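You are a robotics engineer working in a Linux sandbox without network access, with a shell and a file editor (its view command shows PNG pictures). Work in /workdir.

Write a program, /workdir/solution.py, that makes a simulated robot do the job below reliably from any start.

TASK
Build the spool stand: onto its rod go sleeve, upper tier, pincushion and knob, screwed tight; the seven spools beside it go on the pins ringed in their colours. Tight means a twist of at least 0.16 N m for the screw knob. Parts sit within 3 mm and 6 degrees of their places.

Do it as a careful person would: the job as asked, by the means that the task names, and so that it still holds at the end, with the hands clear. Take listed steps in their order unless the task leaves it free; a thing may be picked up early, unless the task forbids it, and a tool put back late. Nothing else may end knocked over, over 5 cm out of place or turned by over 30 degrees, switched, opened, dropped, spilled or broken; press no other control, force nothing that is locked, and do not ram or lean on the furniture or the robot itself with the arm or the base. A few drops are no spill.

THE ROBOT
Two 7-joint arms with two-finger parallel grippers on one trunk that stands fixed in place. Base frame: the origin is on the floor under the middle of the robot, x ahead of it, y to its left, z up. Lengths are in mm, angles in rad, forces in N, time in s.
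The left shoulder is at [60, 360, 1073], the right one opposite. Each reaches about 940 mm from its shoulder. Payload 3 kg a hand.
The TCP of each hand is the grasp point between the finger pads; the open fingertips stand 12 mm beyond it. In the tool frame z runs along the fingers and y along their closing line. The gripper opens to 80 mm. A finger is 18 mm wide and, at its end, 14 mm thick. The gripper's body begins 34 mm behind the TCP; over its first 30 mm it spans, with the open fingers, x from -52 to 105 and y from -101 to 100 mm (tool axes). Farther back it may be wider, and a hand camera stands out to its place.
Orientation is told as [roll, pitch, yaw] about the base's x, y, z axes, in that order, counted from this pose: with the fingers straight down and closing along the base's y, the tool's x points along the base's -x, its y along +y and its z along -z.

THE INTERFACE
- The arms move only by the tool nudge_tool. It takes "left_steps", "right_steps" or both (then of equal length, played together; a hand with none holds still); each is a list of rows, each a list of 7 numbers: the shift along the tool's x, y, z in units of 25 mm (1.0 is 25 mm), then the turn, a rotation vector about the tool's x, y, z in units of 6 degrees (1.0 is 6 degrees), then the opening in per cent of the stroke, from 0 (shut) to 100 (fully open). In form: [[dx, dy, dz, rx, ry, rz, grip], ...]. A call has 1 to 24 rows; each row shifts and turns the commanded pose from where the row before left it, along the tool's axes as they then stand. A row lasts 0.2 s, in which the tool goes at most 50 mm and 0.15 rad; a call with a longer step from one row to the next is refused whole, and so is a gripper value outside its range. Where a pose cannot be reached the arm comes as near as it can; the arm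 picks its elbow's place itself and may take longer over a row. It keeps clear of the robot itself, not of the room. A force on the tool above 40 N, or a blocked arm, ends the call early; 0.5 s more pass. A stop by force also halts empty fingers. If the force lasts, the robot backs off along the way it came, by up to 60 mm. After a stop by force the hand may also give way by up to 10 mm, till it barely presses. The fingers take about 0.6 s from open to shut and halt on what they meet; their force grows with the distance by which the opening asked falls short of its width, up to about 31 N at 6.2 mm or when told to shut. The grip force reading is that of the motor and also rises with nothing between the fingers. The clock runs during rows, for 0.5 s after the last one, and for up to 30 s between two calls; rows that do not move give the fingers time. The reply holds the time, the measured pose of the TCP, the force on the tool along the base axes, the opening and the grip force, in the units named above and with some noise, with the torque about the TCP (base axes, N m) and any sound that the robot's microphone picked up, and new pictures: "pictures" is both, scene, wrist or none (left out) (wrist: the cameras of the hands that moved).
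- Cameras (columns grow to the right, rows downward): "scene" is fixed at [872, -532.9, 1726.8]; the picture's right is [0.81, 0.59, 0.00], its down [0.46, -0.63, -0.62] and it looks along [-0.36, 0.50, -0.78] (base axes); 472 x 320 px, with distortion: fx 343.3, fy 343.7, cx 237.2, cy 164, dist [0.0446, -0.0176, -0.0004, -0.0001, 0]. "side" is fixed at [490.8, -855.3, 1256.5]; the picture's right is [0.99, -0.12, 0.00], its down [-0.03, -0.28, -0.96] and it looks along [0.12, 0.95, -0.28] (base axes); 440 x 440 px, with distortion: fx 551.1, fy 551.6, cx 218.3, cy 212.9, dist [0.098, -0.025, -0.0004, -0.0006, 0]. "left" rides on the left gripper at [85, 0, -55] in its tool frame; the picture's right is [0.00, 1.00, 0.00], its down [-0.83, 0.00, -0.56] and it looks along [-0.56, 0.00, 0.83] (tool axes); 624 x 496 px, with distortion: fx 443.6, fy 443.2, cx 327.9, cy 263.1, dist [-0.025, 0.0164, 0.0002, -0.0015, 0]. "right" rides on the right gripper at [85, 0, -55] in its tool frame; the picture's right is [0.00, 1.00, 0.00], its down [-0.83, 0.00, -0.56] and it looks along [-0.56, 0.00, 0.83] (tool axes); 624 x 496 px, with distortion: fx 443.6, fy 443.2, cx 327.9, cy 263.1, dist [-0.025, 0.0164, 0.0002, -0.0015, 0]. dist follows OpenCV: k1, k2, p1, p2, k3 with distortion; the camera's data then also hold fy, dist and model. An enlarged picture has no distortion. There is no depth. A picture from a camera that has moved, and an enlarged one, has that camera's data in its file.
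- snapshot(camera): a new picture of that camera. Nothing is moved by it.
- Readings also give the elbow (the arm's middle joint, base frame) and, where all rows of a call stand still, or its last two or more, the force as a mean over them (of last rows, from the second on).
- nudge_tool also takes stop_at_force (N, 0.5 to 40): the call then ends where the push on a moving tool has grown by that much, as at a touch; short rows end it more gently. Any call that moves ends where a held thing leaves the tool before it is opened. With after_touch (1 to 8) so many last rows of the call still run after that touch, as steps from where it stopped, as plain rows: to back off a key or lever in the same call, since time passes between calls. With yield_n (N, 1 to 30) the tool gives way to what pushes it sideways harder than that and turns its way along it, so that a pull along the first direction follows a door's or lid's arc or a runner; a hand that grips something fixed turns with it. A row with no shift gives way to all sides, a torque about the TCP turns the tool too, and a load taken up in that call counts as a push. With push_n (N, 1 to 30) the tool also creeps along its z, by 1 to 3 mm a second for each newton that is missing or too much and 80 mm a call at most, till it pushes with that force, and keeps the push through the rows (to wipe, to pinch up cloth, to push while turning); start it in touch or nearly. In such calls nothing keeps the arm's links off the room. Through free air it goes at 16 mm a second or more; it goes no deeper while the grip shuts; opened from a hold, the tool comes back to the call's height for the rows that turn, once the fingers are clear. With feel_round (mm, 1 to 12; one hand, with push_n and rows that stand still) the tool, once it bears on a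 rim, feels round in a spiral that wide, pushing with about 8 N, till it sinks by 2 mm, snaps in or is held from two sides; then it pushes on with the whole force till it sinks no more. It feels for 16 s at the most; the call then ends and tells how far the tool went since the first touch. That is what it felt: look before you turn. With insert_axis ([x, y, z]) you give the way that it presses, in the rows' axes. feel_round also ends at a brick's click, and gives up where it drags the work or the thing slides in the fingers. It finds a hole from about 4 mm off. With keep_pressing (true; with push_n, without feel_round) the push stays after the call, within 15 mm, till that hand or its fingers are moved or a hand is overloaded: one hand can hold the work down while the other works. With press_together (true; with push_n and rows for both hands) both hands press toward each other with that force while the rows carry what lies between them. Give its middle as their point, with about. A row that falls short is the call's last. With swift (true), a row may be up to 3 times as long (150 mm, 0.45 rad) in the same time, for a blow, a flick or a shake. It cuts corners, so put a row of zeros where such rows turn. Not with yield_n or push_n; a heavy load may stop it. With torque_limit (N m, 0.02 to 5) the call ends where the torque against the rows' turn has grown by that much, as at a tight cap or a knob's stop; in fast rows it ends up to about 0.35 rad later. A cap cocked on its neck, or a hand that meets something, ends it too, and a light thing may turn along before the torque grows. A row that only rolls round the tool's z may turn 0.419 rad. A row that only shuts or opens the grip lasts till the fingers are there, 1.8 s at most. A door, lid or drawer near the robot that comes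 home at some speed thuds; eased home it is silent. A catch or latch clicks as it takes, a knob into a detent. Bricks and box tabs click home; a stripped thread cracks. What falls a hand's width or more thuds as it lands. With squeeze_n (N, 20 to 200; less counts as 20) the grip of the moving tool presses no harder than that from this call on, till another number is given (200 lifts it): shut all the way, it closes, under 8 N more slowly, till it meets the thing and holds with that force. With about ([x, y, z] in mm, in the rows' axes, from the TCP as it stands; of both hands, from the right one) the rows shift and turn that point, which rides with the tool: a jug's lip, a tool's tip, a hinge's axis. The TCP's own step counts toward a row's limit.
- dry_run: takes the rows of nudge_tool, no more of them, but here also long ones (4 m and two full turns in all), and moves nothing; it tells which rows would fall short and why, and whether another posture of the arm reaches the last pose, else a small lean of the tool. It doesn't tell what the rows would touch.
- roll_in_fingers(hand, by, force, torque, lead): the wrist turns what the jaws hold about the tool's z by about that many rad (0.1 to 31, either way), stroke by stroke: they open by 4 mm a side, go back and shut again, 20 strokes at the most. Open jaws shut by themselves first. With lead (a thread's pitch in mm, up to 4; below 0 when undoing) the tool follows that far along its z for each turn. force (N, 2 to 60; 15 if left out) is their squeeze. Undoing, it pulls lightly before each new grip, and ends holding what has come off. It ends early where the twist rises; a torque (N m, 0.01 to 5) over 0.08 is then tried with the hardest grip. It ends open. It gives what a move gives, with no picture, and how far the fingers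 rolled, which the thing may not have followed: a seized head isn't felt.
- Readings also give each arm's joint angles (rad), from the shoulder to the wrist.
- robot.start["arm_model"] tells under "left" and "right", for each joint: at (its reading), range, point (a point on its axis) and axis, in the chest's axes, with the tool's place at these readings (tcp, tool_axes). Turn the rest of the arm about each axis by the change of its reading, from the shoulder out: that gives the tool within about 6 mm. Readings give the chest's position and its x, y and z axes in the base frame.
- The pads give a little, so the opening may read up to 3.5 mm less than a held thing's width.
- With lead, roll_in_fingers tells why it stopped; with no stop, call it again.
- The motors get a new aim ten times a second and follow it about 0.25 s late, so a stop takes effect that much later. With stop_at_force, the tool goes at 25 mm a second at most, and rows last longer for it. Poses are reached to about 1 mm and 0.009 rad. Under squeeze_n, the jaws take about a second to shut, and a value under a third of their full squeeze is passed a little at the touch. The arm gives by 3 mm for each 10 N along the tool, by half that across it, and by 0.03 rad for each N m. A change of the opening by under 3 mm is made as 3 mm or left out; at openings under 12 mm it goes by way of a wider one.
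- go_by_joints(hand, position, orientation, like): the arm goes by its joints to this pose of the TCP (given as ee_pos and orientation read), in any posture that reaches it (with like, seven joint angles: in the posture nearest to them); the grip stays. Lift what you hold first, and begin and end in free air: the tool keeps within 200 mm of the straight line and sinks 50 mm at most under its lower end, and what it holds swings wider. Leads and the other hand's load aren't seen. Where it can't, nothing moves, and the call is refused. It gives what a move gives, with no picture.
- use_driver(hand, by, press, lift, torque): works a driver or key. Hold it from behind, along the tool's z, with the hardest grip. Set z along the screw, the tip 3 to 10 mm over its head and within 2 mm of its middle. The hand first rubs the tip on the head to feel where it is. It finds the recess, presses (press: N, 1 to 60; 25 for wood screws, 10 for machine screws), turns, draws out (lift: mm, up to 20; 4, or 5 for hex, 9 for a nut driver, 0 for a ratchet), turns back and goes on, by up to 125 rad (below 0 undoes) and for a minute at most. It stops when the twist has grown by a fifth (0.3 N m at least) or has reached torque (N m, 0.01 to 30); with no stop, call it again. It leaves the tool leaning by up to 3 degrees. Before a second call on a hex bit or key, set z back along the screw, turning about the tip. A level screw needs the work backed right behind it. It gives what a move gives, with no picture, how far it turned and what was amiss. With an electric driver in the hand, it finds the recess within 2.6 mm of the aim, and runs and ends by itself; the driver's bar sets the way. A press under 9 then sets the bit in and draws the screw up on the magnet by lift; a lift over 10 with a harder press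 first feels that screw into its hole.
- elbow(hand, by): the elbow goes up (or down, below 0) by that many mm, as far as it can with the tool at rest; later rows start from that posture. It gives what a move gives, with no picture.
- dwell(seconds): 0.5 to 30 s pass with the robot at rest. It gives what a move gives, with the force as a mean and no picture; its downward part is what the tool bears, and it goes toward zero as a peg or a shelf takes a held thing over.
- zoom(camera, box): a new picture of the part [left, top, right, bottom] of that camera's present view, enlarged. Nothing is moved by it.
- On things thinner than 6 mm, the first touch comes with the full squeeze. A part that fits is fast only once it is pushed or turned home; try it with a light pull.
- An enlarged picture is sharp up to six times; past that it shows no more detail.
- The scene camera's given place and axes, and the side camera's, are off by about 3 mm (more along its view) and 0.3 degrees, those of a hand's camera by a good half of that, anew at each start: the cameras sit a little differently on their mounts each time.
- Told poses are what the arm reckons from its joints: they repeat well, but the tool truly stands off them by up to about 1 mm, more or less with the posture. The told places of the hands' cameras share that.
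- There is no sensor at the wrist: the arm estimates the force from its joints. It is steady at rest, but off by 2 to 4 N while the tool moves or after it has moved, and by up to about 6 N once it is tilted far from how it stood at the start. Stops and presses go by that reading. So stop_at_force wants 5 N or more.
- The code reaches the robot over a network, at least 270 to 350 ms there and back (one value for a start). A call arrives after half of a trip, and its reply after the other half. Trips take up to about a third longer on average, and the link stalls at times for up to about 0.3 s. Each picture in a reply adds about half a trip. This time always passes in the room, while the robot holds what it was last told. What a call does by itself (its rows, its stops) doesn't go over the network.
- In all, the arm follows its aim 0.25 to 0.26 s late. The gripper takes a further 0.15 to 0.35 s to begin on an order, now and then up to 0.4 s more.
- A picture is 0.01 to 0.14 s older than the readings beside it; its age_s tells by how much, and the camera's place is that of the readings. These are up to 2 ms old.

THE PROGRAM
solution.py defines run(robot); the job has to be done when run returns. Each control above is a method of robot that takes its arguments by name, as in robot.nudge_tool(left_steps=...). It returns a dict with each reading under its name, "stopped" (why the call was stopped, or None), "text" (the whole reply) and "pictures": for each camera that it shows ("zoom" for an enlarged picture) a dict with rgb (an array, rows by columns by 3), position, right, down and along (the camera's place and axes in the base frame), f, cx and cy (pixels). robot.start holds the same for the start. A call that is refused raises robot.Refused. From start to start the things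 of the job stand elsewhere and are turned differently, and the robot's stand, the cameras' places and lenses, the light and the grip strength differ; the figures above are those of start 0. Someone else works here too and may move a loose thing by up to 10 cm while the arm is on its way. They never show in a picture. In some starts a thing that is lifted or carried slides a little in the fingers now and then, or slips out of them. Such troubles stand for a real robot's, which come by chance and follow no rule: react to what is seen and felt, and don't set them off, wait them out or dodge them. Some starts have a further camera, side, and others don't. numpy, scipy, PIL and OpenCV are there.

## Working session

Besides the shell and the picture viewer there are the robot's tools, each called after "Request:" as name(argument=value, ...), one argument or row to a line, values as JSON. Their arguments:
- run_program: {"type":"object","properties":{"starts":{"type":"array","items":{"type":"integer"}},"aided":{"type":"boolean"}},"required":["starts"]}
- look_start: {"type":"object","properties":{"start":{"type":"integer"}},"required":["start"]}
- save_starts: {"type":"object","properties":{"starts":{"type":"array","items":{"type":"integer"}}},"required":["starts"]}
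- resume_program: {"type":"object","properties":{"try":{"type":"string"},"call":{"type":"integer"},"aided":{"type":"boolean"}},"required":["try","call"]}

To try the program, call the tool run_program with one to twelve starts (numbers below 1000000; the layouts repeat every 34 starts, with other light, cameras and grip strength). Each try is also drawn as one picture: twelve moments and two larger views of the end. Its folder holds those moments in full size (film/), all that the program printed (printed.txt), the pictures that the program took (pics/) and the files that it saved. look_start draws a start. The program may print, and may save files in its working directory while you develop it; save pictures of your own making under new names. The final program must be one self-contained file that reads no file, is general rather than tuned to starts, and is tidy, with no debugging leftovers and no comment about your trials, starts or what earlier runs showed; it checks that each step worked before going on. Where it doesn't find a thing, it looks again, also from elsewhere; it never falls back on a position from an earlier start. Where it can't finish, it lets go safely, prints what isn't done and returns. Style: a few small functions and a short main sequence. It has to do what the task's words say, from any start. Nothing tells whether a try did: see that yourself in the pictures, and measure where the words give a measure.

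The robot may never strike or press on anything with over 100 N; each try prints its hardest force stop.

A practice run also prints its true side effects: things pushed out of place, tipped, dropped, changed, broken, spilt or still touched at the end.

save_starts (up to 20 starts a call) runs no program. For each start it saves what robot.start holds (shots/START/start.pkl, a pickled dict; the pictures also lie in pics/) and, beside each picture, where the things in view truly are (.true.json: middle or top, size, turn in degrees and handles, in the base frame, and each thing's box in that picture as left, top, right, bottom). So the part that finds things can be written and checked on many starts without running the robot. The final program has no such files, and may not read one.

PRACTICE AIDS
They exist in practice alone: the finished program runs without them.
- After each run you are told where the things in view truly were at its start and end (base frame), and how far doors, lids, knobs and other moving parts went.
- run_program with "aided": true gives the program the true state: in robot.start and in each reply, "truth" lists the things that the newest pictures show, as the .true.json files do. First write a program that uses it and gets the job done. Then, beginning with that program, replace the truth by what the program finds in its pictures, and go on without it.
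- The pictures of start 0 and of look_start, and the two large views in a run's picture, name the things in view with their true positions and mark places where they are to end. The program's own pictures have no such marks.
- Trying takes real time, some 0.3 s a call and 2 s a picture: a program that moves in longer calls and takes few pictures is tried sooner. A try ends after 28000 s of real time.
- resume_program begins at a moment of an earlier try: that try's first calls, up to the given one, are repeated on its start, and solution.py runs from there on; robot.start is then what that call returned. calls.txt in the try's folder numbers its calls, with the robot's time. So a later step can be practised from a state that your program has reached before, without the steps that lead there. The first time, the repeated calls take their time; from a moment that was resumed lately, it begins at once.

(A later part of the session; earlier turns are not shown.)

```bash
cd /workdir && cat src/f_find.py
```

```text
# ---------------------------------------------------------------- finding the parts

def ground_grid(pictures, cell, margin=330.0):
    """Points of the counter's plane around the middles of the pictures."""
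    middles = np.array([p.position + p.axes[2] * (COUNTER - p.position[2]) / p.axes[2, 2] for p in pictures])
    xs, ys = (np.arange(middles[:, k].min() - margin, middles[:, k].max() + margin, cell) for k in (0, 1))
    return np.stack(np.meshgrid(xs, ys, [COUNTER], indexing="ij"), -1)[:, :, 0].astype(np.float32)


def from_above(picture, grid, height):
    """The picture laid onto the grid at this height over the counter, and where it has data."""
    coarse = picture.pixels(grid[::4, ::4] + height * UP).astype(np.float32)
    pixels = cv2.warpAffine(coarse, 4.0 * np.eye(2, 3), grid.shape[1::-1], borderMode=cv2.BORDER_REPLICATE)
    return lookup(picture.rgb, pixels), picture.shows(pixels)


def round_faces(pictures, kind):
    """Foot places under the level discs that have the size and height of this kind's face."""
    cell, (radius, height) = 1.5, kind.face
    grid = ground_grid(pictures, cell)
    total, views = 0.0, 0.0
    for picture in pictures:
        rgb, seen = from_above(picture, grid, height)
        total, views = total + edge_field(rgb) * seen[..., None], views + seen
    half = int(radius / cell) + 4
    offsets = np.dstack(np.meshgrid(*[np.arange(-half, half + 1.0)] * 2))
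    rim = np.exp(-0.5 * (np.linalg.norm(offsets, axis=2) - radius / cell) ** 2)
    kernel = doubled(unit(offsets)) * (rim / rim.sum())[..., None]
    mean = total / (views + 0.5)[..., None]
    score = sum(cv2.filter2D(mean[..., k], -1, kernel[..., k]) for k in (0, 1))
    peaks = np.argwhere((score == ndimage.maximum_filter(score, half)) & (score > 0.4))
    return [(grid[at].astype(float), score[at]) for at in map(tuple, peaks)]


def ring_points(centre, radius, height):
    return centre + height * UP + radius * heading(np.arange(0.0, 360.0, 10.0))


def colour_at(pictures, points, parts):
    """The median colour of those points that are in sight."""
    colours = np.vstack([lookup(p.rgb, p.pixels(points))[in_sight(p, points, parts)] for p in pictures])
    return np.median(colours, 0) if len(colours) else np.array([0.0, 255.0, 255.0])


def colour_gap(rgb, hue):
    """0 for the same hue, about 1 for one 60 degrees off, or between white and a full colour."""
    red, green, blue = np.moveaxis(rgb, -1, 0)
    fullness = np.minimum((1 - rgb.min(-1) / (rgb.max(-1) + 1)) / 0.3, 1.0)
    seen = fullness * np.exp(1j * np.arctan2(3 ** 0.5 * (green - blue), 2 * red - green - blue))
    return np.abs(seen - (0 if hue is None else np.exp(1j * np.radians(hue))))


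def darkest_view(pictures, points):
    """The colours of these points without glare, which moves with the view."""
    darkest = np.full(points.shape, 255.0, np.float32)
    for picture in pictures:
        pixels = picture.pixels(points)
        rgb = lookup(picture.rgb, pixels)
        darker = picture.shows(pixels) & (rgb[..., 0] < darkest[..., 0])
        darkest[darker] = rgb[darker]
    return darkest


def looks_bare(pictures, points):
    red, _, blue = np.moveaxis(darkest_view(pictures, points), -1, 0)
    return (red < 90) & (red - blue < 14)


def has_room(pictures, place, radius, known):
    """Whether this place is clear of the known parts and has bare counter about it."""
    return (all(np.linalg.norm((place - other.middle)[:2]) > radius + other.kind.radius - 8 for other in known)
            and looks_bare(pictures, ring_points(place, radius + 9, 0)).mean() > 0.5)


def fit_any_turn(pictures, part, parts, reach=2.0):
    """Fits a part from each way that it may be turned, takes the best and returns its share."""
    fits, middle, first = [], part.middle, part.axes
    period = 180 if part.lying else 360 if part.riders else 360 / part.kind.pins[0] if part.kind.pins else 1
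    for yaw in np.arange(0.0, period, 15.0):
        axes = upright(yaw) @ first
        part.put(middle - axes[:, 2] * part.kind.height / 2, axes)
        fits.append(locate(pictures, part, parts, reach, 8.0))
    place, axes, share = max(fits, key=lambda fit: fit[2])
    part.put(place, axes)
    return share


def find_standing(pictures, names, known):
    """Those of the named parts that stand upright on the counter, clear of the known ones."""
    found = []
    for kind in dict.fromkeys(WANTED[name][0] for name in names):
        wanted = [name for name in names if WANTED[name][0] is kind]
        spots, costs = [], []
        for place, score in round_faces(pictures, kind):
            if has_room(pictures, place, kind.radius, known + found):
                rgb = colour_at(pictures, ring_points(place, *kind.swatch), [Part("", kind, place)] + known + found)
                spots.append(place)
                costs.append([min(colour_gap(rgb, WANTED[name][1]) + 2 * (0.9 - score), 1.2) for name in wanted])
        for row, column in zip(*linear_sum_assignment(np.reshape(costs, (-1, len(wanted))))):
            part = Part(wanted[column], kind, spots[row])
            if costs[row][column] < 1.2 and fit_any_turn(pictures, part, known + found) > 0.3:
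                found.append(part)
    return found


def find_lying(pictures, name, known):
    """A spool or the sleeve on its side, as a list of one or none: first its colour, then its edges."""
    (kind, hue), cell = WANTED[name], 2.5
    grid, fits = ground_grid(pictures, cell), []
    rgb = darkest_view(pictures, grid + 1.4 * kind.radius * UP)
    patches = (colour_gap(rgb, hue) < 0.55) & (rgb.max(-1) > (100 if hue is None else 40))
    labels, _ = ndimage.label(ndimage.binary_opening(ndimage.binary_closing(patches), np.ones((2, 2))))
    areas = np.bincount(labels.ravel()) * cell ** 2 / (2 * kind.radius * kind.height)
    for label in np.flatnonzero((areas > 0.2) & (areas < 1.7)):
        middle = grid[labels == label].mean(0)
        if has_room(pictures, middle, kind.radius, known):
            part = Part(name, kind, middle + [-kind.height / 2, 0, kind.radius], ON_ITS_SIDE)
            fits.append((fit_any_turn(pictures, part, known, 8.0), part))
    return [part for share, part in sorted(fits, key=lambda fit: fit[0])[-1:] if share > 0.35]


def assign_seats(pictures, parts):
    """Gives each part its host and seat; a spool's pin is the one ringed in its colour."""
    base, tier = parts["base"], parts["tier"]
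    level = BASE.pins[2]
    for name in ("sleeve", "tier", "pincushion", "knob"):
        parts[name].host, parts[name].seat = base, level * UP
        level += parts[name].kind.height
    spools = {parts[f"{colour} spool"]: hue for colour, hue in THREAD_HUES.items()}
    seats = [(host, at + host.kind.pins[2] * UP) for host in (base, tier) for at in pin_places(*host.kind.pins[:2])]
    seats = [(host, seat) for host, seat in seats
             if not any(spool.mounted and spool.host is host and np.allclose(spool.seat, seat) for spool in spools)]
    rings = [colour_at(pictures, ring_points(host.place + host.axes @ seat, 12, 0), parts.values())
             for host, seat in seats]
    loose = [spool for spool in spools if not spool.mounted]
    costs = [[colour_gap(rgb, spools[spool]) ** 2 for rgb in rings] for spool in loose]
    for spool, column in zip(loose, linear_sum_assignment(np.reshape(costs, (len(loose), len(rings))))[1]):
        spool.host, spool.seat = seats[column]


def find_stand(pictures, base):
    """Finds the base again, with what it carries."""
    fits = []
    for place in [base.place, *(place for place, _ in round_faces(pictures, BASE))]:
        base.put(place, base.axes)
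        fits.append((fit_any_turn(pictures, base, []), base.place, base.axes))
    base.put(*max(fits, key=lambda fit: fit[0])[1:])
    return base.family()


def find_parts(pictures, base=None):
    """The parts in these pictures by name. One that has left its seat is looked for with the loose ones."""
    stand = find_stand(pictures, base) if base else []
    found = [part for part in stand if part.riders or not in_view(pictures, part, stand)
             or locate(pictures, part, stand, 1.0)[2] > 0.3 or part is base]
    found += find_standing(pictures, [name for name in WANTED if name not in [part.name for part in found]], found)
    for name, (kind, _) in WANTED.items():
        if kind in (SPOOL, SLEEVE) and name not in [part.name for part in found]:
            found += find_lying(pictures, name, found)
    parts = {part.name: part for part in found}
    for part in stand:
        if parts.setdefault(part.name, part) is not part:
            part.host.riders.remove(part)
    return parts


# ---------------------------------------------------------------- mapping the rest of the counter

def edge_agreement(pictures, grid, height):
    """How well the pictures agree that a level edge lies at this height, and their number."""
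    total, power, views = 0.0, 0.0, 0.0
    for picture in pictures:
        rgb, seen = from_above(picture, grid, height)
        grey = cv2.GaussianBlur(np.sqrt(rgb @ np.float32([0.5, 0.35, 0.15])), (0, 0), 0.7)
        slope = cv2.Sobel(grey, -1, 1, 0, scale=1 / 8) + 1j * cv2.Sobel(grey, -1, 0, 1, scale=1 / 8)
        slope *= cv2.erode(seen.astype(np.float32), np.ones((5, 5))) / np.hypot(np.abs(slope), 0.25)
        total, power, views = total + slope, power + np.abs(slope) ** 2, views + seen
    pairs = np.maximum(views * (views - 1), 2)
    return cv2.GaussianBlur((np.abs(total) ** 2 - power) / pairs, (0, 0), 1.5), views


def height_map(pictures, grid):
    """Heights over the counter of the edges that several pictures agree on."""
    cell, levels = grid[1, 0, 0] - grid[0, 0, 0], np.arange(0.0, 160.0, 5.0)
    scores = []
    for height in levels:
        agreement, views = edge_agreement(pictures, grid, height)
        scores.append((agreement * np.minimum(views / 3.5, 1)).astype(np.float32))
    votes = np.zeros((len(levels), *grid.shape[:2]), np.uint8)
    for picture in pictures:
        rays = grid[::2, ::2] - picture.position
        rays = rays[picture.shows(picture.pixels(grid[::2, ::2]))]
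        reach = (COUNTER + levels[:, None] - picture.position[2]) / rays[:, 2]
        cells = (picture.position[:2] + reach[..., None] * rays[:, :2] - grid[0, 0, :2]) / cell
        along = np.array([lookup(score, at[:, ::-1]) for score, at in zip(scores, cells)])
        best = along.argmax(0)
        rival = np.where(np.abs(np.arange(len(levels))[:, None] - best) > 4, along, 0).max(0)
        sure = np.flatnonzero((along.max(0) > 0.3) & (along.max(0) > rival + 0.12))
        hit = np.zeros(votes.shape, bool)
        hit[(best[sure], *cells[best[sure], sure].round().astype(int).clip(0, np.array(grid.shape[:2]) - 1).T)] = True
        votes += ndimage.maximum_filter(hit, (3, 2, 2))
    solid = votes >= 2
    labels, _ = ndimage.label(solid, np.ones((3, 3, 3)))
    solid &= (np.bincount(labels.ravel()) > 60)[labels]
    return (solid * levels[:, None, None]).max(0)


def covering_posts(grid, mask, top):
    """A few posts of this height that cover the mask."""
    cell = grid[1, 0, 0] - grid[0, 0, 0]
    depth, posts = ndimage.distance_transform_edt(mask) * cell, []
    points, depth = grid[mask][:, :2], depth[mask]
    uncovered = depth > 0
    while uncovered.any():
        gaps = np.linalg.norm(points - points[uncovered][np.argmax(depth[uncovered])], axis=1)
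        best = np.argmax(np.where(gaps <= depth + 3, depth - 0.01 * gaps, -1))
        posts.append([*points[best], depth[best] - 2, top])
        uncovered &= np.linalg.norm(points - points[best], axis=1) > depth[best] + 6
    return posts


def clutter_posts(grid, heights, bare):
    """Posts over the raised patches. A small patch counts only beside something on the counter."""
    posts, beside = [], ndimage.distance_transform_edt(bare)
    for low, high, cells in ((20, 40, 2), (40, 70, 18), (70, 110, 8), (110, 160, 0)):
        patches = ndimage.binary_closing((heights >= low) & (heights < high), iterations=2)
        labels, count = ndimage.label(ndimage.binary_dilation(patches, iterations=3))
        for patch in (patches & (labels == label) for label in range(1, count + 1)):
            if patch.sum() > 150 or (patch.sum() > 12 and np.median(beside[patch]) < cells):
                top = COUNTER + np.percentile(heights[patch], 90) + 1
                posts += covering_posts(grid, ndimage.binary_fill_holes(patch), top)
    posts = np.reshape(posts, (-1, 4))
    # The top of a tall thing lies outside the pictures: behind its rim, take it to be taller.
    unseen = posts[posts[:, 3] > COUNTER + 112]
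    unseen[:, :2] += 42 * unit(unseen[:, :2])
    unseen[:, 3] = COUNTER + 225
    return np.vstack([posts, unseen])


def map_counter(pictures, parts):
    """Posts that cover the clutter, and spots [x, y, free radius] of the bare counter."""
    cell = 2.5
    grid = ground_grid(pictures, cell)
    heights, bare = height_map(pictures, grid), looks_bare(pictures, grid)
    for x, y, radius, top in posts_of(parts):
        near = np.linalg.norm(grid[..., :2] - [x, y], axis=2) < radius + 10
        heights[near & (heights < top + 25 - COUNTER)] = 0
        bare |= near
    labels, _ = ndimage.label(ndimage.binary_opening(bare, iterations=3))
    counter = ndimage.binary_closing(labels == np.argmax(np.bincount(labels[labels > 0])), iterations=3)
    outline_cells = cv2.convexHull(np.argwhere(counter)[:, ::-1].astype(np.int32))
    inland = ndimage.binary_erosion(cv2.fillConvexPoly(np.zeros(bare.shape, np.uint8), outline_cells, 1), iterations=8)
    posts = clutter_posts(grid, heights * inland, bare | ~inland)
    posts = posts[(posts[:, 2] > 3) | (room_among(posts, posts_of(parts)) > 17)]    # halos of the parts
    spots = np.dstack([grid[..., :2], ndimage.distance_transform_edt(counter) * cell])[::8, ::8].reshape(-1, 3)
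    spots[:, 2] = np.minimum(spots[:, 2], room_among(spots, posts))
    return posts, spots[spots[:, 2] > 30].astype(float)
```

```bash
cd /workdir && cat src/g_plan.py src/h_order.py
```

```text
# ---------------------------------------------------------------- planning single moves

HOVER = 70.0       # height over a grip from which the hand looks, comes down and leaves
PLAY = 9.0         # how much wider than a part the fingers open
MARGIN = 10.0      # room that is kept on the way between two places
ROD_TOP = COUNTER + BASE.height
BODY = np.array([[0, 0, 200, 1250], [190, -360, 150, 1560]])    # posts: the trunk, and the right arm at rest


def moved(poses, up=0.0, back=0.0):
    """The poses raised, and drawn back on the level against the way that the fingers point."""
    way = up * UP - back * np.sign(poses[..., 4:5]) * heading(poses[..., 3])
    return poses + way @ np.eye(3, 5)


def swung(tilt):
    return tilt - 90 * np.sign(tilt)


def hand_bars(kind):
    return np.vstack([HAND_BODY, finger_bars(kind.width + PLAY)])


def hang_of_hand(kind, tilts):
    """How far the lowest point of the hand lies under the TCP."""
    bars, tilts = hand_bars(kind), np.radians(tilts)[:, None]
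    return (bars[:, 1] * np.cos(tilts) + bars[:, 0] * np.sin(tilts)).max(1)


def grip_offsets(kind, tilts):
    """Height of the TCP over a part's foot, and its set-back: flat grips use the fingertips."""
    return np.maximum(kind.hold, hang_of_hand(kind, tilts) + 5), 6.0 * (np.abs(tilts) > 32)


def hand_room(poses, kind, posts, loaded=False):
    """Room at each pose around a hand that is set for this kind of part, or holds one."""
    room = bars_clearance(hand_bars(kind), poses, posts)
    if loaded:
        hold, back = grip_offsets(kind, poses[:, 4])
        feet = moved(poses, -hold[:, None], -back[:, None])
        beside = np.linalg.norm(feet[:, None, :2] - posts[:, :2], axis=2) - posts[:, 2] - kind.radius
        room = np.minimum(room, gap(beside, feet[:, 2:3] - posts[:, 3]).min(1))
    return room


def arm_room(arm, q, posts):
    return balls_clearance(*arm.kin.spheres(q), np.vstack([posts, BODY * [1, arm.kin.side, 1, 1]]))


def ways_between(arm, start, goal, lofty):
    """Ways up, across and down as six poses each: the short ones first, and those that cross at `lofty` or above."""
    def exits(pose, level):
        inward, rise = unit((arm.kin.shoulder - pose[:3]) * [1, 1, 0]) @ np.eye(3, 5), max(level - pose[2], 0)
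        return [[pose, moved(pose, min(first, rise)), moved(pose, rise) + back * inward]
                for first, back in ((rise, 0), (0, 70), (40, 70), (0, 150))]
    low, high = sorted([start[2], goal[2]])
    levels = {*(high + np.array([0, 25, 55, 95, 145, 205])), *np.arange(high - 45, low + 20, -45), max(lofty, low)}
    ways = np.array([out + back[::-1] for level in levels for out, back in product(exits(start, level), exits(goal, level))])
    lengths, crossing = np.linalg.norm(np.diff(ways[..., :3], axis=1), axis=2).sum(1), ways[:, 2:4, 2]
    return ways[np.argsort(lengths + np.abs(crossing - high).sum(1) + 1000 * (crossing.min(1) < lofty - 1))]


def route(arm, q, start, goal, kind, posts, loaded=False):
    """A clear way to the goal, a long one higher than the rod if it can: its waypoints and the last posture."""
    ends = np.array([start, goal])
    is_long = np.linalg.norm((goal - start)[:2]) > 130 and kind is not BASE
    ways = ways_between(arm, start, goal, is_long * (ROD_TOP + MARGIN + grip_offsets(kind, ends[:, 4])[0].max()))
    at_start, at_goal = hand_room(ends, kind, posts, loaded) - 0.5

    def is_clear(way, margin):
        legs = [np.linspace(a, b, steps_between(a, b, 6, 3) + 1) for a, b in zip(way[1:4], way[2:5])]
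        needed = np.repeat(np.minimum([at_start, margin, at_goal], margin), [len(leg) for leg in legs])
        return all((hand_room(np.vstack(legs)[::k], kind, posts, loaded) > needed[::k]).all() for k in (8, 1))

    for margin, batch in product((MARGIN, MARGIN / 2), np.split(ways, [6, 30])):
        batch = batch[[is_clear(way, margin) for way in batch]]
        postures, sound = np.tile(q, (len(batch), 1)), np.ones(len(batch), bool)
        for leg in range(5 if len(batch) else 0):
            for _, postures, ease in arm.kin.follow(postures, batch[:, leg], batch[:, leg + 1], 30, 10):
                sound &= (ease > 0) & (arm_room(arm, postures, posts) > (margin + 5) * (0 < leg < 4))
        if sound.any():
            return batch[sound][0, 1:], postures[sound][0]
    return None


@dataclass
class Site:
    """A place where a part is taken or left."""
    foot: np.ndarray
    rise: float = HOVER       # the part comes and goes by a point so far above
    back: float = 0.0         # and so far toward the wrist
    host: Part = None
    turn: float = None        # by how much the part should be turned on its way here
    along: float = None       # bearing of a part that lies here; `foot` is then its middle

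    def over(self, poses):
        return moved(poses, self.rise, self.back)


def grip_poses(kind, site):
    """The ways to hold a part at this site. One that lies is held as if it stood, swung by a right angle."""
    tilts, yaws = kind.tilts, np.arange(-255.0, 256.0, 7.5)
    if site.along is not None:
        tilts, yaws = [t for t in tilts if abs(t) >= 35], site.along % 180 + np.array([-360, -180, 0, 180])
    elif site.back or kind is KNOB and site.host:
        tilts = [t for t in tilts if abs(t) >= 20] if site.back else [0]
    yaw, tilt = np.array(list(product(yaws[np.abs(yaws) < 256], tilts))).T
    hold, back = grip_offsets(kind, tilt)
    poses = np.column_stack([np.tile(site.foot, (len(yaw), 1)), yaw, tilt])
    if site.along is None:
        return moved(poses, hold[:, None], back[:, None])
    poses = moved(poses, 0, kind.height / 2 - hold[:, None])
    poses[:, 4] = swung(tilt)
    poses[:, 2] = COUNTER + np.maximum(kind.radius + 6, hang_of_hand(kind, poses[:, 4]) + 2)
    return poses[poses[:, 2] < COUNTER + kind.radius + 10.5]


def room_at(poses, kind, site, posts):
    """Room about grips at a site. What stands over the part itself overhangs, and spares the fingers."""
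    if not site.back:
        return hand_room(poses, kind, posts)
    apart = np.linalg.norm(posts[:, :2] - site.foot[:2], axis=1) > posts[:, 2] + kind.radius + 2
    return np.min([hand_room(poses, kind, posts[apart]), bars_clearance(HAND_BODY, poses, posts),
                   hand_room(moved(poses, site.rise / 3, site.back), kind, posts, True)], 0)


def stances(arm, kind, site, posts, own=()):
    """The grips of a part at this site that the arm reaches with room to spare, and their costs."""
    poses = grip_poses(kind, site)
    poses = poses[np.linalg.norm(poses[:, :3] - 200 * tool_axes(poses)[..., 2] - arm.kin.shoulder, axis=1) < 830]
    room, screwed = room_at(poses, kind, site, posts), kind is KNOB and site.host
    keep = ((room.min(initial=99) if screwed else room) > 2.5) & (hand_room(poses, kind, posts_of(own)) > 1.5)
    poses, room = poses[keep], room[keep]
    if not len(poses):
        return poses, room
    q, ease = np.tile(arm.rest_posture, (len(poses), 1)), 9.0
    for start, end in ((arm.rest, site.over(poses)), (site.over(poses), poses)):
        for _, q, spare in arm.kin.follow(q, start, end, 90, 22):
            ease = np.minimum(ease, spare)
    room = np.minimum(room, arm_room(arm, q, posts) - 6)
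    cost = (np.maximum(14 - room, 0) ** 2 / 10 + 12 * np.maximum(0.4 - ease, 0) + np.abs(poses[:, 3]) / 200
            + np.abs(poses[:, 4]) / 40 + (poses[:, 4] < 0))
    keep = (room > 2.5) & (ease > 0.12)
    return poses[keep], cost[keep]


@dataclass
class Move:
    arm: Arm
    part: Part
    source: Site
    target: Site
    take: np.ndarray
    leave: np.ndarray
    cost: float


def pairings(part, target, takes, leaves):
    """For each tilt the cheapest pair of grips; a steady tilt keeps a standing part upright."""
    (take, take_cost), (leave, leave_cost) = takes, leaves
    turn = leave[:, 3] - take[:, 3:4]
    cost = take_cost[:, None] + leave_cost + np.abs(turn) / 200
    if target.turn is not None:
        cost += (wrap(3 * (turn - target.turn)) / 60) ** 2 if part.kind is TIER else (turn - target.turn) ** 2
    standing = swung(take[:, 4:]) if part.lying else take[:, 4:]
    for tilt in np.intersect1d(standing, leave[:, 4]):
        costs = np.where((standing == tilt) & (leave[:, 4] == tilt), cost, np.inf)
        i, j = np.unravel_index(np.argmin(costs), costs.shape)
        yield take[i], leave[j], costs[i, j]


def rehearse(move, posts):
    """Whether there is a way from rest to the part and on to its new site."""
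    arm, kind, over_part = move.arm, move.part.kind, move.source.over(move.take)
    there = route(arm, arm.rest_posture, arm.rest, over_part, kind, np.vstack([posts, posts_of(move.part.family())]))
    return bool(there and route(arm, there[1], over_part, move.target.over(move.leave), kind, posts, True))


# ---------------------------------------------------------------- choosing the next move

def seat_of(part):
    """Where a part belongs. The tier is turned so that one of its pins faces the robot."""
    foot = part.host.place + part.host.axes @ part.seat
    turn = bearing(-foot) - bearing(part.axes[:, 0]) if part.kind is TIER else None
    length = PIN_LENGTH if part.kind is SPOOL else BASE.height - part.seat[2]
    return Site(foot, length + MARGIN + 2, host=part.host, turn=turn)


def next_part(parts):
    """The part whose turn it is: the tier covers the lower pins, and far pins come first."""
    def spools(host):
        return sorted((part for part in parts.values() if part.kind is SPOOL and part.host is parts[host]),
                      key=lambda spool: -np.linalg.norm(seat_of(spool).foot))
    order = [parts["sleeve"], *spools("base"), parts["tier"], *spools("tier"), parts["pincushion"], parts["knob"]]
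    return next((part for part in order if not part.mounted), None)


def outlook(parts, clutter, base_site=None):
    """Builds the stand in thought: for each loose part its seat, and what is in the way by then."""
    parts, ahead = deepcopy(parts), {}
    base = parts["base"]
    if base_site:
        base.put(base_site.foot, upright(base_site.turn) @ base.axes)
    while part := next_part(parts):
        seat = seat_of(part)
        ahead[part.name] = seat, np.vstack([clutter, posts_of(base.family())])
        part.axes = upright(seat.turn or 0) @ part.axes
        part.mount()
    return ahead


def cheapest(grips):
    return min(costs.min(initial=np.inf) for _, costs in grips)


class Planner:
    """Knows the parts, the clutter and the free spots of the counter, and picks the moves."""

    def __init__(self, arms):
        self.arms, self.parts, self.clutter, self.spots = arms, {}, None, None
        self.good_base_place, self.base_shifts, self.knob_tight = np.zeros(3), 0, False
        self.failures = Counter()

    def posts(self, *left_out):
        gone = [member for part in left_out for member in part.family()]
        return np.vstack([self.clutter, posts_of(part for part in self.parts.values() if part not in gone)])

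    def loose(self):
        return [part for part in self.parts.values() if part.host and not part.mounted]

    def site_of(self, part):
        """Where a part is. From beside something tall, which may overhang, it leaves aslant."""
        tall = self.clutter[self.clutter[:, 3] > COUNTER + HOVER]
        if part.lying:
            return Site(part.middle, along=bearing(part.axes[:, 2]))
        if part.host and room_among(part.place[None], tall)[0] < part.kind.radius + MARGIN / 2:
            return Site(part.place, 45.0, 40.0)
        return Site(part.place)

    def grips(self, part, site, posts, own=()):
        return [stances(arm, part.kind, site, posts, own) for arm in self.arms]

    def takes(self, part, posts):
        return self.grips(part, self.site_of(part), posts, part.family())

    def trim_clutter(self):
        """The map errs on the safe side; beside a part that can't be taken otherwise, that margin is given up."""
        mapped, trims = self.clutter, np.zeros(len(self.clutter))
        for part in self.loose():
            near = np.linalg.norm(mapped[:, :2] - part.place[:2], axis=1) < 150
            for trim in (0, 4, 8, 12, 0):
                self.clutter = mapped - np.outer(np.maximum(trims, trim * near), [0, 0, 1, 1])
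                if cheapest(self.takes(part, self.posts(*self.loose()))) < 20:
                    break
            trims = np.maximum(trims, trim * near)

    def moves(self, part, target, takes, leaves):
        """The ways from these grips to those; one like a move that has failed costs more."""
        moves = [Move(arm, part, self.site_of(part), target, take, leave,
                      cost + 15 * self.failures[part.name, arm.hand, take[4]])
                 for arm, *grips in zip(self.arms, takes, leaves) for take, leave, cost in pairings(part, target, *grips)]
        return [move for move in moves if move.cost < 50]

    def first_sound(self, moves):
        ranked = sorted(moves, key=lambda move: move.cost)[:10]
        return next((move for move in ranked if rehearse(move, self.posts(move.part))), None)

    def direct(self, part, site):
        posts = self.posts(part)
        if site.host or room_among(site.foot[None], posts)[0] > part.kind.radius + MARGIN:
            return self.first_sound(self.moves(part, site, self.takes(part, posts), self.grips(part, site, posts)))
        return None

    def free_spots(self, part):
        """Spots for a part, the roomiest and nearest to the robot first, well apart."""
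        room = np.minimum(self.spots[:, 2], room_among(self.spots, self.posts())) - part.kind.radius
        merit = np.where(room > 22, np.minimum(room, 60) - 0.2 * np.linalg.norm(self.spots[:, :2], axis=1), -np.inf)
        while np.isfinite(merit.max(initial=-np.inf)):
            spot = self.spots[np.argmax(merit), :2]
            merit[np.linalg.norm(self.spots[:, :2] - spot, axis=1) < 55] = -np.inf
            yield np.array([*spot, COUNTER])

    def park(self, part, in_the_way=lambda part: False):
        """A move to a free spot from which the part can go on to its seat."""
        posts, (seat, posts_then) = self.posts(part), outlook(self.parts, self.clutter)[part.name]
        takes, moves = self.takes(part, posts), []
        if cheapest(takes) == np.inf:
            return None
        leaves = self.grips(part, seat, posts if part is next_part(self.parts) else posts_then)
        for count, spot in enumerate(self.free_spots(part)):
            if count > 12 and moves or cheapest(leaves) == np.inf:
                break
            parked = replace(part, place=spot, axes=np.eye(3) if part.lying else part.axes)
            if not in_the_way(parked):
                there = self.grips(part, Site(spot), np.vstack([posts, posts_then[len(self.clutter):]]))
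                onward = [move.cost for move in self.moves(parked, seat, there, leaves)]
                moves += [replace(move, cost=move.cost + min(onward))
                          for move in self.moves(part, Site(spot), takes, there) if onward]
        return self.first_sound(moves)

    def clear_way(self, part, site=None, depth=2):
        """Parks a loose part that is in the way of the best grips of this one."""
        fixed = self.posts(part, *self.loose())
        takes = self.takes(part, fixed)
        wanted = [(cost + 25, [pose]) for poses, costs in takes for pose, cost in zip(poses, costs)]
        if site:
            moves = self.moves(part, site, takes, self.grips(part, site, fixed))
            wanted += [(move.cost, [move.take, move.leave]) for move in moves]
        options = []
        for cost, poses in sorted(wanted, key=lambda want: want[0])[:60]:
            def in_the_way(other, poses=np.array(poses)):
                return hand_room(poses, part.kind, posts_of([other]), True).min() < MARGIN
            blockers = [other for other in self.loose() if other is not part and in_the_way(other)]
            options += [(cost + 8 * len(blockers), other, in_the_way) for other in blockers]
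        tried = set()
        for _, other, in_the_way in sorted(options, key=lambda option: option[0]):
            if other not in tried:
                tried.add(other)
                if move := self.park(other, in_the_way) or (depth > 1 and self.clear_way(other, None, depth - 1)):
                    return move
        return None

    def near_stand(self):
        return [part for part in self.loose() if np.linalg.norm(part.place - self.parts["base"].place) < 260]

    def hardships(self, base_site=None):
        """The costs of the best grips at the seats, and of the parts beside the bare base."""
        ahead = outlook(self.parts, self.clutter, base_site)
        for name in reversed(ahead):
            yield cheapest(self.grips(self.parts[name], *ahead[name]))
        for part in self.near_stand():
            yield min(cheapest(self.takes(part, next(iter(ahead.values()))[1])), 90)

    def base_sites(self):
        """Places on the counter for the base, nearer to the robot, and their prices: the less change the better."""
        base = self.parts["base"]
        toward = [unit((arm.kin.shoulder - base.place) * [1, 1, 0]) for arm in self.arms]
        for (reach, price), turn, way in product(((43, 0), (85, 40), (130, 60)), (0.0, -22.5, 22.5, 45.0), (*toward, sum(toward))):
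            foot = base.place + reach * unit(way)
            if (self.spots[:, 2] - np.linalg.norm(self.spots[:, :2] - foot[:2], axis=1)).max() > BASE.radius:
                yield Site(foot, 5.0, turn=turn), price + abs(turn) / 5 + 30 * (turn > 30)

    def shift_base(self, to_beat):
        """Draws the base to where the rest of the job is easiest, if that costs less than `to_beat`."""
        base, options = self.parts["base"], []
        if self.base_shifts >= 4 or self.parts["pincushion"].mounted:
            return None
        for site, price in self.base_sites():
            totals = list(takewhile(lambda total: total < to_beat, accumulate(self.hardships(site), initial=price)))
            if len(totals) > len(self.loose()) + len(self.near_stand()):
                options.append((totals[-1], site))
                to_beat = min(to_beat, totals[-1] + 15)
        moves = (self.direct(base, site) or self.clear_way(base, site) for _, site in sorted(options, key=lambda option: option[0]))
        return next(filter(None, moves), None)

    def settle_base(self):
        """Shifts the base where the job is hard or impossible as it stands."""
        place = self.parts["base"].place
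        if np.linalg.norm(place - self.good_base_place) > 15:
            costs = list(self.hardships())
            if max(costs) > 16 and (move := self.shift_base(sum(costs) - 10)):
                return move
            self.good_base_place = place
        return None

    def rescue(self):
        """Parks a part that the growing stand would make hard to reach."""
        ahead = outlook(self.parts, self.clutter)
        for part in self.near_stand():
            later = cheapest(self.takes(part, ahead[part.name][1]))
            if later > 9 and later > cheapest(self.takes(part, self.posts(*self.loose()))) + 4:
                if move := self.park(part) or self.clear_way(part):
                    return move
        return None

    def next_move(self):
        part = next_part(self.parts)
        seat = seat_of(part)
        return (self.settle_base() or self.rescue() or self.direct(part, seat) or self.park(part)
                or self.clear_way(part, seat) or self.shift_base(np.inf))

    def note_failed(self, move):
        self.failures[move.part.name, move.arm.hand, move.take[4]] += 1

    def note_done(self, move):
        if move.part.kind is BASE:
            self.good_base_place, self.base_shifts = move.part.place, self.base_shifts + 1
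```

```bash
cd /workdir && cat src/hw_watch.py src/i_work.py src/j_main.py
```

```text
# ---------------------------------------------------------------- noticing what has been moved

def silhouette(camera, shape, place=np.zeros(3), axes=np.eye(3)):
    """The pixels that a shape covers, and those right beside them."""
    mask = np.zeros(camera.usable.shape, np.uint8)
    for x, y, radius, bottom, top in shape:
        rim = [x, y, 0] + radius * heading(np.arange(0.0, 360.0, 30.0))
        pixels = camera.pixels(place + np.vstack([rim + bottom * UP, rim + top * UP]) @ axes.T)
        cv2.fillConvexPoly(mask, cv2.convexHull(pixels.round().astype(np.int32)), 1)
    return cv2.dilate(mask, np.ones((5, 5))) > 0


def silhouette_of(camera, part):
    return silhouette(camera, part.whole_shape(), part.place, part.axes)


def likeness(a, b):
    """Correlation of two lists of colours; the light and shade on them count for little."""
    a, b = (np.sqrt(colours) - np.sqrt(colours).mean(0) for colours in (a, b))
    return (a * b).sum() / np.sqrt((a * a).sum() * (b * b).sum() + 1e-6)


class Watch:
    """Compares the fixed camera's pictures, part by part, with one taken before the move."""

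    def __init__(self, robot, planner):
        self.robot, self.planner = robot, planner
        self.before, self.open_before, self.alarms = None, None, 0

    def view(self, shot):
        picture = Picture(shot, np.array(shot["position"]))
        return picture, ~silhouette(picture, np.vstack([arm.cylinders() for arm in self.planner.arms]))

    def snapshot(self):
        return self.robot.snapshot(camera="scene")["pictures"]["scene"]

    def forget(self):
        self.before = None

    def renew(self, busy=None):
        """Checks a new picture and keeps it as the one to compare with."""
        shot = self.snapshot()
        self.check(shot, busy)
        self.before, self.open_before = self.view(shot)

    def expect_to_move(self, part):
        self.open_before &= ~silhouette_of(self.before, part)

    def likenesses(self, shot, busy):
        now, open_now = self.view(shot)
        open_now &= self.open_before & (now.usable > 0) & ~(silhouette_of(now, busy) if busy else np.False_)
        for part in self.planner.parts.values():
            outline_px = silhouette_of(now, part)
            pixels = outline_px & open_now
            if not part.mounted and pixels.sum() > min(0.7 * outline_px.sum(), 700):
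                yield part.name, likeness(self.before.rgb[pixels], now.rgb[pixels])

    def check(self, shot, busy=None):
        """Raises a setback if something other than the busy part has changed, but not thrice in one move."""
        if self.before and self.alarms < 2:
            for name, like in self.likenesses(shot, busy):
                if like < 0.5:
                    self.alarms += 1
                    raise Setback(f"the {name} seems to have been moved")


# ---------------------------------------------------------------- handling a part

TIGHT = 0.16     # N m
THREAD = 37.0    # rad from where the knob starts on its thread to its seat


def has_hold_of(arm, part):
    return abs(arm.read("opening") - part.kind.width) < 3


def let_go(arm, kind):
    arm.load = None
    arm.set_opening(kind.width + PLAY)


def pose_for(arm, foot):
    """The pose, near the present one, at which the held part stands upright with its foot there."""
    offset, axes = arm.load_pose
    pose = arm.aim.copy()
    pose[4] += np.degrees(np.arcsin(tool_axes(pose) @ axes[:, 2] @ heading(pose[3])))
    pose[:3] = foot - tool_axes(pose) @ offset
    return pose


def line_up(arm, point):
    """Brings the held part's foot down to this point, making up for the lag of the joints."""
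    arm.move(pose_for(arm, point + 6 * UP))
    for height in (3, 1, 0):
        arm.shift((point + height * UP - arm.load.place) * [0.7, 0.7, 1])


def lower_load(arm, level, marks=()):
    """Lowers the held part to a level, gently about each mark above; returns how high it stays."""
    drops = [level + mark + step - arm.load.place[2] for mark in (*marks, 0) for step in (3, 1, -1, -3)]
    arm.lower(*(moved(arm.aim, drop) for drop in drops if drop < 0 or drop == drops[-1]))
    return arm.load.place[2] - level


def set_down(arm, foot):
    arm.move(pose_for(arm, np.array([*foot[:2], arm.load.place[2]])))
    if lower_load(arm, foot[2]) > 4:
        raise Setback(f"something is under the {arm.load.name}")
    arm.load.stand_at(np.array([*arm.load.place[:2], foot[2]]))


def vantage(arm, picture, move, planner):
    """The pose near the seat from which the camera, past the held part, best tells where that is."""
    part, host, over = move.part, move.target.host, move.target.over(move.leave)
    ways = np.array(list(product((0, -50, 50, -100, 100), (0, -70, 70), (0, 25, -40)))) @ upright(over[3]).T
    poses = over + ways @ np.eye(3, 5)
    poses = poses[hand_room(poses, part.kind, planner.posts(part), True) > MARGIN]
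    if len(poses):
        *_, (_, _, ease) = arm.kin.follow(np.tile(arm.rest_posture, (len(poses), 1)), arm.rest, poses, 90, 22)
        poses = poses[ease > 0.15]
    mount = arm.axes().T @ (picture.position - arm.read("ee_pos"))
    camera, turn, (offset, axes) = copy(picture), tool_axes(over), arm.load_pose
    camera.axes = picture.axes @ arm.axes() @ turn.T
    others = [other for other in planner.parts.values() if other is not part]
    freedoms = np.array(shifts(np.eye(3)[:2]) + turns([UP]))

    def doubt(pose):
        camera.position = pose[:3] + turn @ mount
        held = replace(part, place=pose[:3] + turn @ offset, axes=turn @ axes)
        edges = edges_among(host, [held, *others])(camera, host.place, host.axes)
        _, normals, flow = edge_samples(camera, *edges, move.target.foot, freedoms)
        slopes = np.einsum("nkd,nd->nk", flow, normals)
        spread = np.sqrt(np.trace(np.linalg.inv(slopes.T @ slopes + np.eye(3))[:2, :2]))
        return 30 * spread + np.linalg.norm(pose - over) / 100
    return min([over, *poses], key=doubt)


def cut_at(poses, level):
    """A falling line of poses in two: down to this level, and on from there."""
    heights = poses[:, 2]
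    return [*poses[heights > level], [np.interp(-level, -heights, column) for column in poses.T]], poses[heights < level]


def run_down(arm):
    """Turns the knob until it bears; True if that takes about the length of its thread."""
    total = 0.0
    for _ in range(6):
        rolled, stopped = arm.roll(20)
        total += rolled
        if stopped and total > 0.7 * THREAD or total > 1.4 * THREAD:
            return stopped
    return False


def unscrew(arm, knob):
    """Turns the knob off its thread, to end with it in the fingers."""
    for _ in range(5):
        if arm.roll(-20)[1]:
            break
    if has_hold_of(arm, knob):
        knob.place, arm.opening = arm.aim[:3] - KNOB.hold * UP, 0.0
        arm.hold(knob)


def tighten(arm):
    """Twists the knob till it keeps resisting with double the twist asked; the push steadies the stand."""
    idle, resisted = max(arm.read("ft_torque")[2], 0.0), []
    arm.set_opening(0.0)
    arm.nudge([np.zeros(6)] * 6, push_n=9, keep_pressing=True)
    while len(resisted) < 7 or len(resisted) < 16 and not all(resisted[-2:]):
        stopped = arm.nudge([[0, 0, 0, 0, 0, 0.3]] * 2, push_n=9, keep_pressing=True, torque_limit=2 * TIGHT)
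        resisted.append(bool(stopped) or arm.read("ft_torque")[2] - idle > 2 * TIGHT)
    let_go(arm, KNOB)
    arm.adopt_pose()
    return sum(resisted[-6:]) >= 2


class Errand:
    """Carries out one move and checks each step of it."""

    def __init__(self, move, planner, watch):
        self.move, self.planner, self.watch = move, planner, watch
        self.arm, self.part, self.as_gripped = move.arm, move.part, None

    def way_to(self, goal):
        arm = self.arm
        posts = self.planner.posts(self.part) if arm.load else self.planner.posts()
        return route(arm, arm.read("joint angles"), arm.aim, goal, self.part.kind, posts, bool(arm.load))

    def travel(self, goal):
        """Goes up and across, sees that nothing has moved, and feels its way down."""
        arm, way = self.arm, self.way_to(goal)
        if not way:
            raise Setback(f"there is no clear way for the {arm.hand} arm")
        high, low = cut_at(way[0][2:], ROD_TOP + 50)
        for leg in (way[0][:1], way[0][1:3], high):
            if not np.allclose(leg[-1], arm.aim):
                arm.move(*leg, stride=22.0 if arm.load else 35.0)
                arm.trail += list(leg)
        if not np.allclose(goal, arm.aim):
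            self.watch.check(self.watch.snapshot(), self.part)
        for pose in low:
            if not np.allclose(pose, arm.aim) and not arm.lower(pose, force=TOUCH + 2):
                raise Setback(f"something is in the way of the {arm.hand} arm")
            arm.trail.append(pose)

    def look(self):
        picture = self.arm.picture()
        self.watch.check(self.arm.reply["pictures"]["scene"], self.part)
        return picture

    def sight(self, picture, part, reach):
        """Corrects a part's place by this picture, if it is in view; it has to be near where it was."""
        parts = self.planner.parts.values()
        if in_view([picture], part, parts):
            place, axes, share = locate([picture], part, parts, reach)
            if share < 0.33 or np.linalg.norm(place - part.place) > reach + 2:
                raise Setback(f"the {part.name} is not where it was")
            part.put(place, axes)

    def check_load(self):
        """Takes a picture and learns from it whether the part has slid in the fingers."""
        arm, part = self.arm, self.part
        arm.load_pose = self.as_gripped
        picture = self.look()
        if not has_hold_of(arm, part):
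            raise Setback(f"the {part.name} is not in the fingers")
        side = arm.axes()[:, 1]
        swing = [[*np.cross(np.radians(side), part.place - arm.read("ee_pos")), *side]]
        freedoms = shifts([np.cross(side, UP), UP]) + swing + shifts([side]) + turns([UP] * bool(part.kind.pins))
        near, far = (align([picture], edges_of(part.kind.shape, []), part.place, part.axes, freedoms, reach)
                     for reach in ([0.1], [6, 8, 10]))
        place, axes, share = far if far[2] > near[2] + 0.1 else near
        if share < 0.28:
            raise Setback(f"the {part.name} has shifted in the fingers")
        if np.linalg.norm(place - part.place) > 1.6:
            part.put(place, axes)
            arm.hold(part)
        return picture

    def grip(self, pose):
        """Shuts the fingers, which draws the part in between them."""
        arm, part = self.arm, self.part
        arm.set_opening(0.0)
        if not has_hold_of(arm, part):
            raise Setback(f"the fingers missed the {part.name}")
        side = arm.axes()[:, 1]
        axes = upright(pose[3] + 180 * (pose[4] > 0)) @ ON_ITS_SIDE if part.lying else part.axes
        middle = part.middle + side * (side @ (arm.read("ee_pos") - part.middle))
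        part.put(middle - axes[:, 2] * part.kind.height / 2, axes)
        arm.hold(part)
        self.as_gripped = arm.load_pose

    def take(self):
        """Looks at the part from just above, grips it and lifts it."""
        arm, part, source, planned = self.arm, self.part, self.move.source, self.part.middle
        arm.opening = part.kind.width + PLAY
        self.travel(source.over(self.move.take))
        self.sight(self.look(), part, 7.0)
        pose = self.move.take + (part.middle - planned) @ np.eye(3, 5)
        aside = moved(pose, source.rise / 3, source.back)
        arm.move(source.over(pose))
        if source.back and not arm.lower(aside) or not arm.lower(pose):
            raise Setback(f"something is in the way of the {part.name}")
        self.grip(pose)
        lift = [self.move.target.over(pose)] if part.kind is BASE else [moved(pose, 4), aside, source.over(pose)]
        arm.move(*lift, stride=15.0)

    def aim_at_seat(self):
        """Brings the part over its seat by way of a good look at both."""
        over = self.move.target.over(self.move.leave)
        lookout = vantage(self.arm, self.check_load(), self.move, self.planner)
        self.travel(lookout)
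        self.sight(self.check_load(), self.part.host, 7.0)
        if np.linalg.norm(lookout - over) > 1:
            self.travel(over)
            self.check_load()

    def thread_on(self):
        """Lowers the part onto its pin or the rod, feeling for the bore if it catches."""
        arm, part, foot = self.arm, self.part, seat_of(self.part).foot
        length, allowed = self.move.target.rise - MARGIN - 2, 9.5 if part.kind is KNOB else 2.5
        if part.kind is KNOB and np.linalg.norm((pose_for(arm, foot) - [*foot, 0, 0])[[0, 1, 4]]) > 2.5:
            raise Setback("the knob sits askew in the fingers")
        line_up(arm, foot + (length + 4) * UP)
        height = lower_load(arm, foot[2], [length])
        if height > allowed and has_hold_of(arm, part):
            arm.nudge([np.zeros(6)] * 2, push_n=8, feel_round=4, insert_axis=(-arm.axes()[2]).tolist())
            arm.adopt_pose()
            height = lower_load(arm, foot[2])
        if height > allowed:
            raise Setback(f"the {part.name} does not go onto its seat")

    def screw_tight(self):
        arm, knob, pose = self.arm, self.part, self.move.leave
        arm.load = None
        if not run_down(arm):
            unscrew(arm, knob)
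            raise Setback("the knob does not run down its thread")
        for attempt in range(3):
            if attempt:
                arm.roll(10)
            arm.move([*arm.aim[:2], pose[2], pose[3] + 30, 0])
            self.planner.knob_tight = tighten(arm)
            if self.planner.knob_tight:
                return

    def mount(self):
        self.aim_at_seat()
        self.thread_on()
        if self.part.kind is KNOB:
            self.screw_tight()
        self.part.mount()

    def park(self):
        self.travel(self.move.target.over(self.move.leave))
        if self.part.kind is not BASE:
            self.check_load()
        set_down(self.arm, self.move.target.foot)

    def leave(self):
        """Lets go, rises and sees that the part has stayed where it was put."""
        arm, part, pose = self.arm, self.part, self.move.leave
        let_go(arm, part.kind)
        arm.move([*arm.aim[:2], pose[2] + np.clip(self.move.target.rise, 35, 55), arm.aim[3], pose[4]], stride=20.0)
        picture = self.look()
        if part.mounted:
            self.sight(picture, part.host, 4.0)
        self.sight(picture, part, 4.0 if part.mounted else 10.0)

    def go_home(self):
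        """Takes the empty hand to rest: by a new way, or else by the way that it came."""
        if self.way_to(self.arm.rest):
            self.travel(self.arm.rest)
        else:
            self.arm.move(*self.arm.trail[::-1], self.arm.rest)
        self.arm.take_rest_posture()

    def carry_out(self):
        self.take()
        self.mount() if self.move.target.host else self.park()
        self.leave()
        self.go_home()

    def is_at_target(self):
        return np.linalg.norm((self.arm.aim - self.move.leave)[:2]) < 15

    def put_back(self):
        arm, move = self.arm, self.move
        if self.is_at_target():
            arm.move([*arm.aim[:2], max(arm.aim[2], move.leave[2] + move.target.rise), *arm.aim[3:]], stride=15.0)
        self.travel(move.source.over(move.take))
        if move.source.back:
            arm.lower(moved(move.take, move.source.rise / 3, move.source.back))
            arm.lower(moved(move.take, 6))
        arm.lower(move.take) if self.part.lying else set_down(arm, move.source.foot)

    def back_off(self):
        """After a setback: sets down what the hand holds and takes the arm out of the way."""
        arm, part = self.arm, self.part
        self.watch.forget()
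        arm.nudge([np.zeros(6)] * 2)
        if arm.load and has_hold_of(arm, part):
            try:
                self.put_back()
            except Setback:
                with suppress(Setback):
                    lower_load(arm, COUNTER)
        elif self.move.target.host and self.is_at_target() and not part.mounted:
            part.mount()    # it may have dropped onto its seat; the next survey tells
        elif arm.load:
            part.stand_at(np.array([*part.place[:2], COUNTER]))
        let_go(arm, part.kind)
        self.go_home()


# ---------------------------------------------------------------- the job

def survey(arms, middle, stagger):
    """Pictures of the counter from a zigzag of stations, each hand on its own side."""
    pictures, last = [], 5 + stagger
    for arm, side in zip(arms, (1, -1)):
        arm.opening = 80.0
        for k in range(last, -last - 1, -1):
            direction = middle + 7.5 * k * side
            radius, tilt = (560, -50) if (k + stagger) % 2 else (680, -56)
            station = [*radius * heading(direction)[:2], 1270, direction - 180 * side, tilt]
            if (direction > 0) == (side > 0) and arm.can_reach(station):
                arm.move(station, stride=45.0)
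                pictures.append(arm.picture())
        arm.move(arm.rest, stride=45.0)
        arm.take_rest_posture()
    return pictures


def look_around(planner, middle, attempt):
    """Finds the parts and maps the counter; where a part is missed, more stations are added."""
    pictures = []
    for stagger in (attempt % 2, 1 - attempt % 2):
        pictures += survey(planner.arms, middle, stagger)
        planner.parts = find_parts(pictures, planner.parts.get("base"))
        if len(planner.parts) == len(WANTED):
            assign_seats(pictures, planner.parts)
            planner.clutter, planner.spots = map_counter(pictures, list(planner.parts.values()))
            return planner.trim_clutter()
    raise Setback("not found: " + ", ".join(name for name in WANTED if name not in planner.parts))


def run_errand(move, planner, watch):
    errand = Errand(move, planner, watch)
    watch.expect_to_move(move.part)
    try:
        errand.carry_out()
    except Setback:
        planner.note_failed(move)
        for _ in range(3):
            with suppress(Setback):
                errand.back_off()
                break
        raise
    planner.note_done(move)
    watch.alarms = 0


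def build(planner, watch):
    """Makes move after move until the stand is complete."""
    watch.renew()
    for _ in range(25):
        if not (part := next_part(planner.parts)):
            return
        if not (move := planner.next_move()):
            raise Setback(f"there is no way to mount the {part.name}")
        run_errand(move, planner, watch)
        watch.renew(move.part)
    raise Setback("the moves lead nowhere")


def report(planner):
    undone = [f"the {name} is not mounted" for name in WANTED
              if name != "base" and not (name in planner.parts and planner.parts[name].mounted)]
    undone += ["the knob is not known to be tight"] * (not planner.knob_tight)
    print("Not done: " + "; ".join(undone) if undone else "The stand is built and its knob is tight.")


def run(robot):
    arms = [Arm(robot, hand) for hand in HANDS]
    middle, planner = bearing(sum(arm.aim[:3] for arm in arms)), Planner(arms)
    watch, setbacks = Watch(robot, planner), []
    for arm in arms:
        arm.move([*arm.aim[:2], max(arm.aim[2], 1230), 0, 0])
        arm.picture()    # lets the camera learn its place
        arm.move(arm.rest)
        arm.take_rest_posture()
    for attempt in range(16):
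        try:
            watch.forget()
            watch.renew()
            look_around(planner, middle, attempt)
            build(planner, watch)
            break
        except Setback as why:
            print(f"Setback: {why}")
            setbacks.append(str(why))
            if any(arm.trail for arm in arms) or setbacks[-5:] == [str(why)] * 5:
                break
    report(planner)
```

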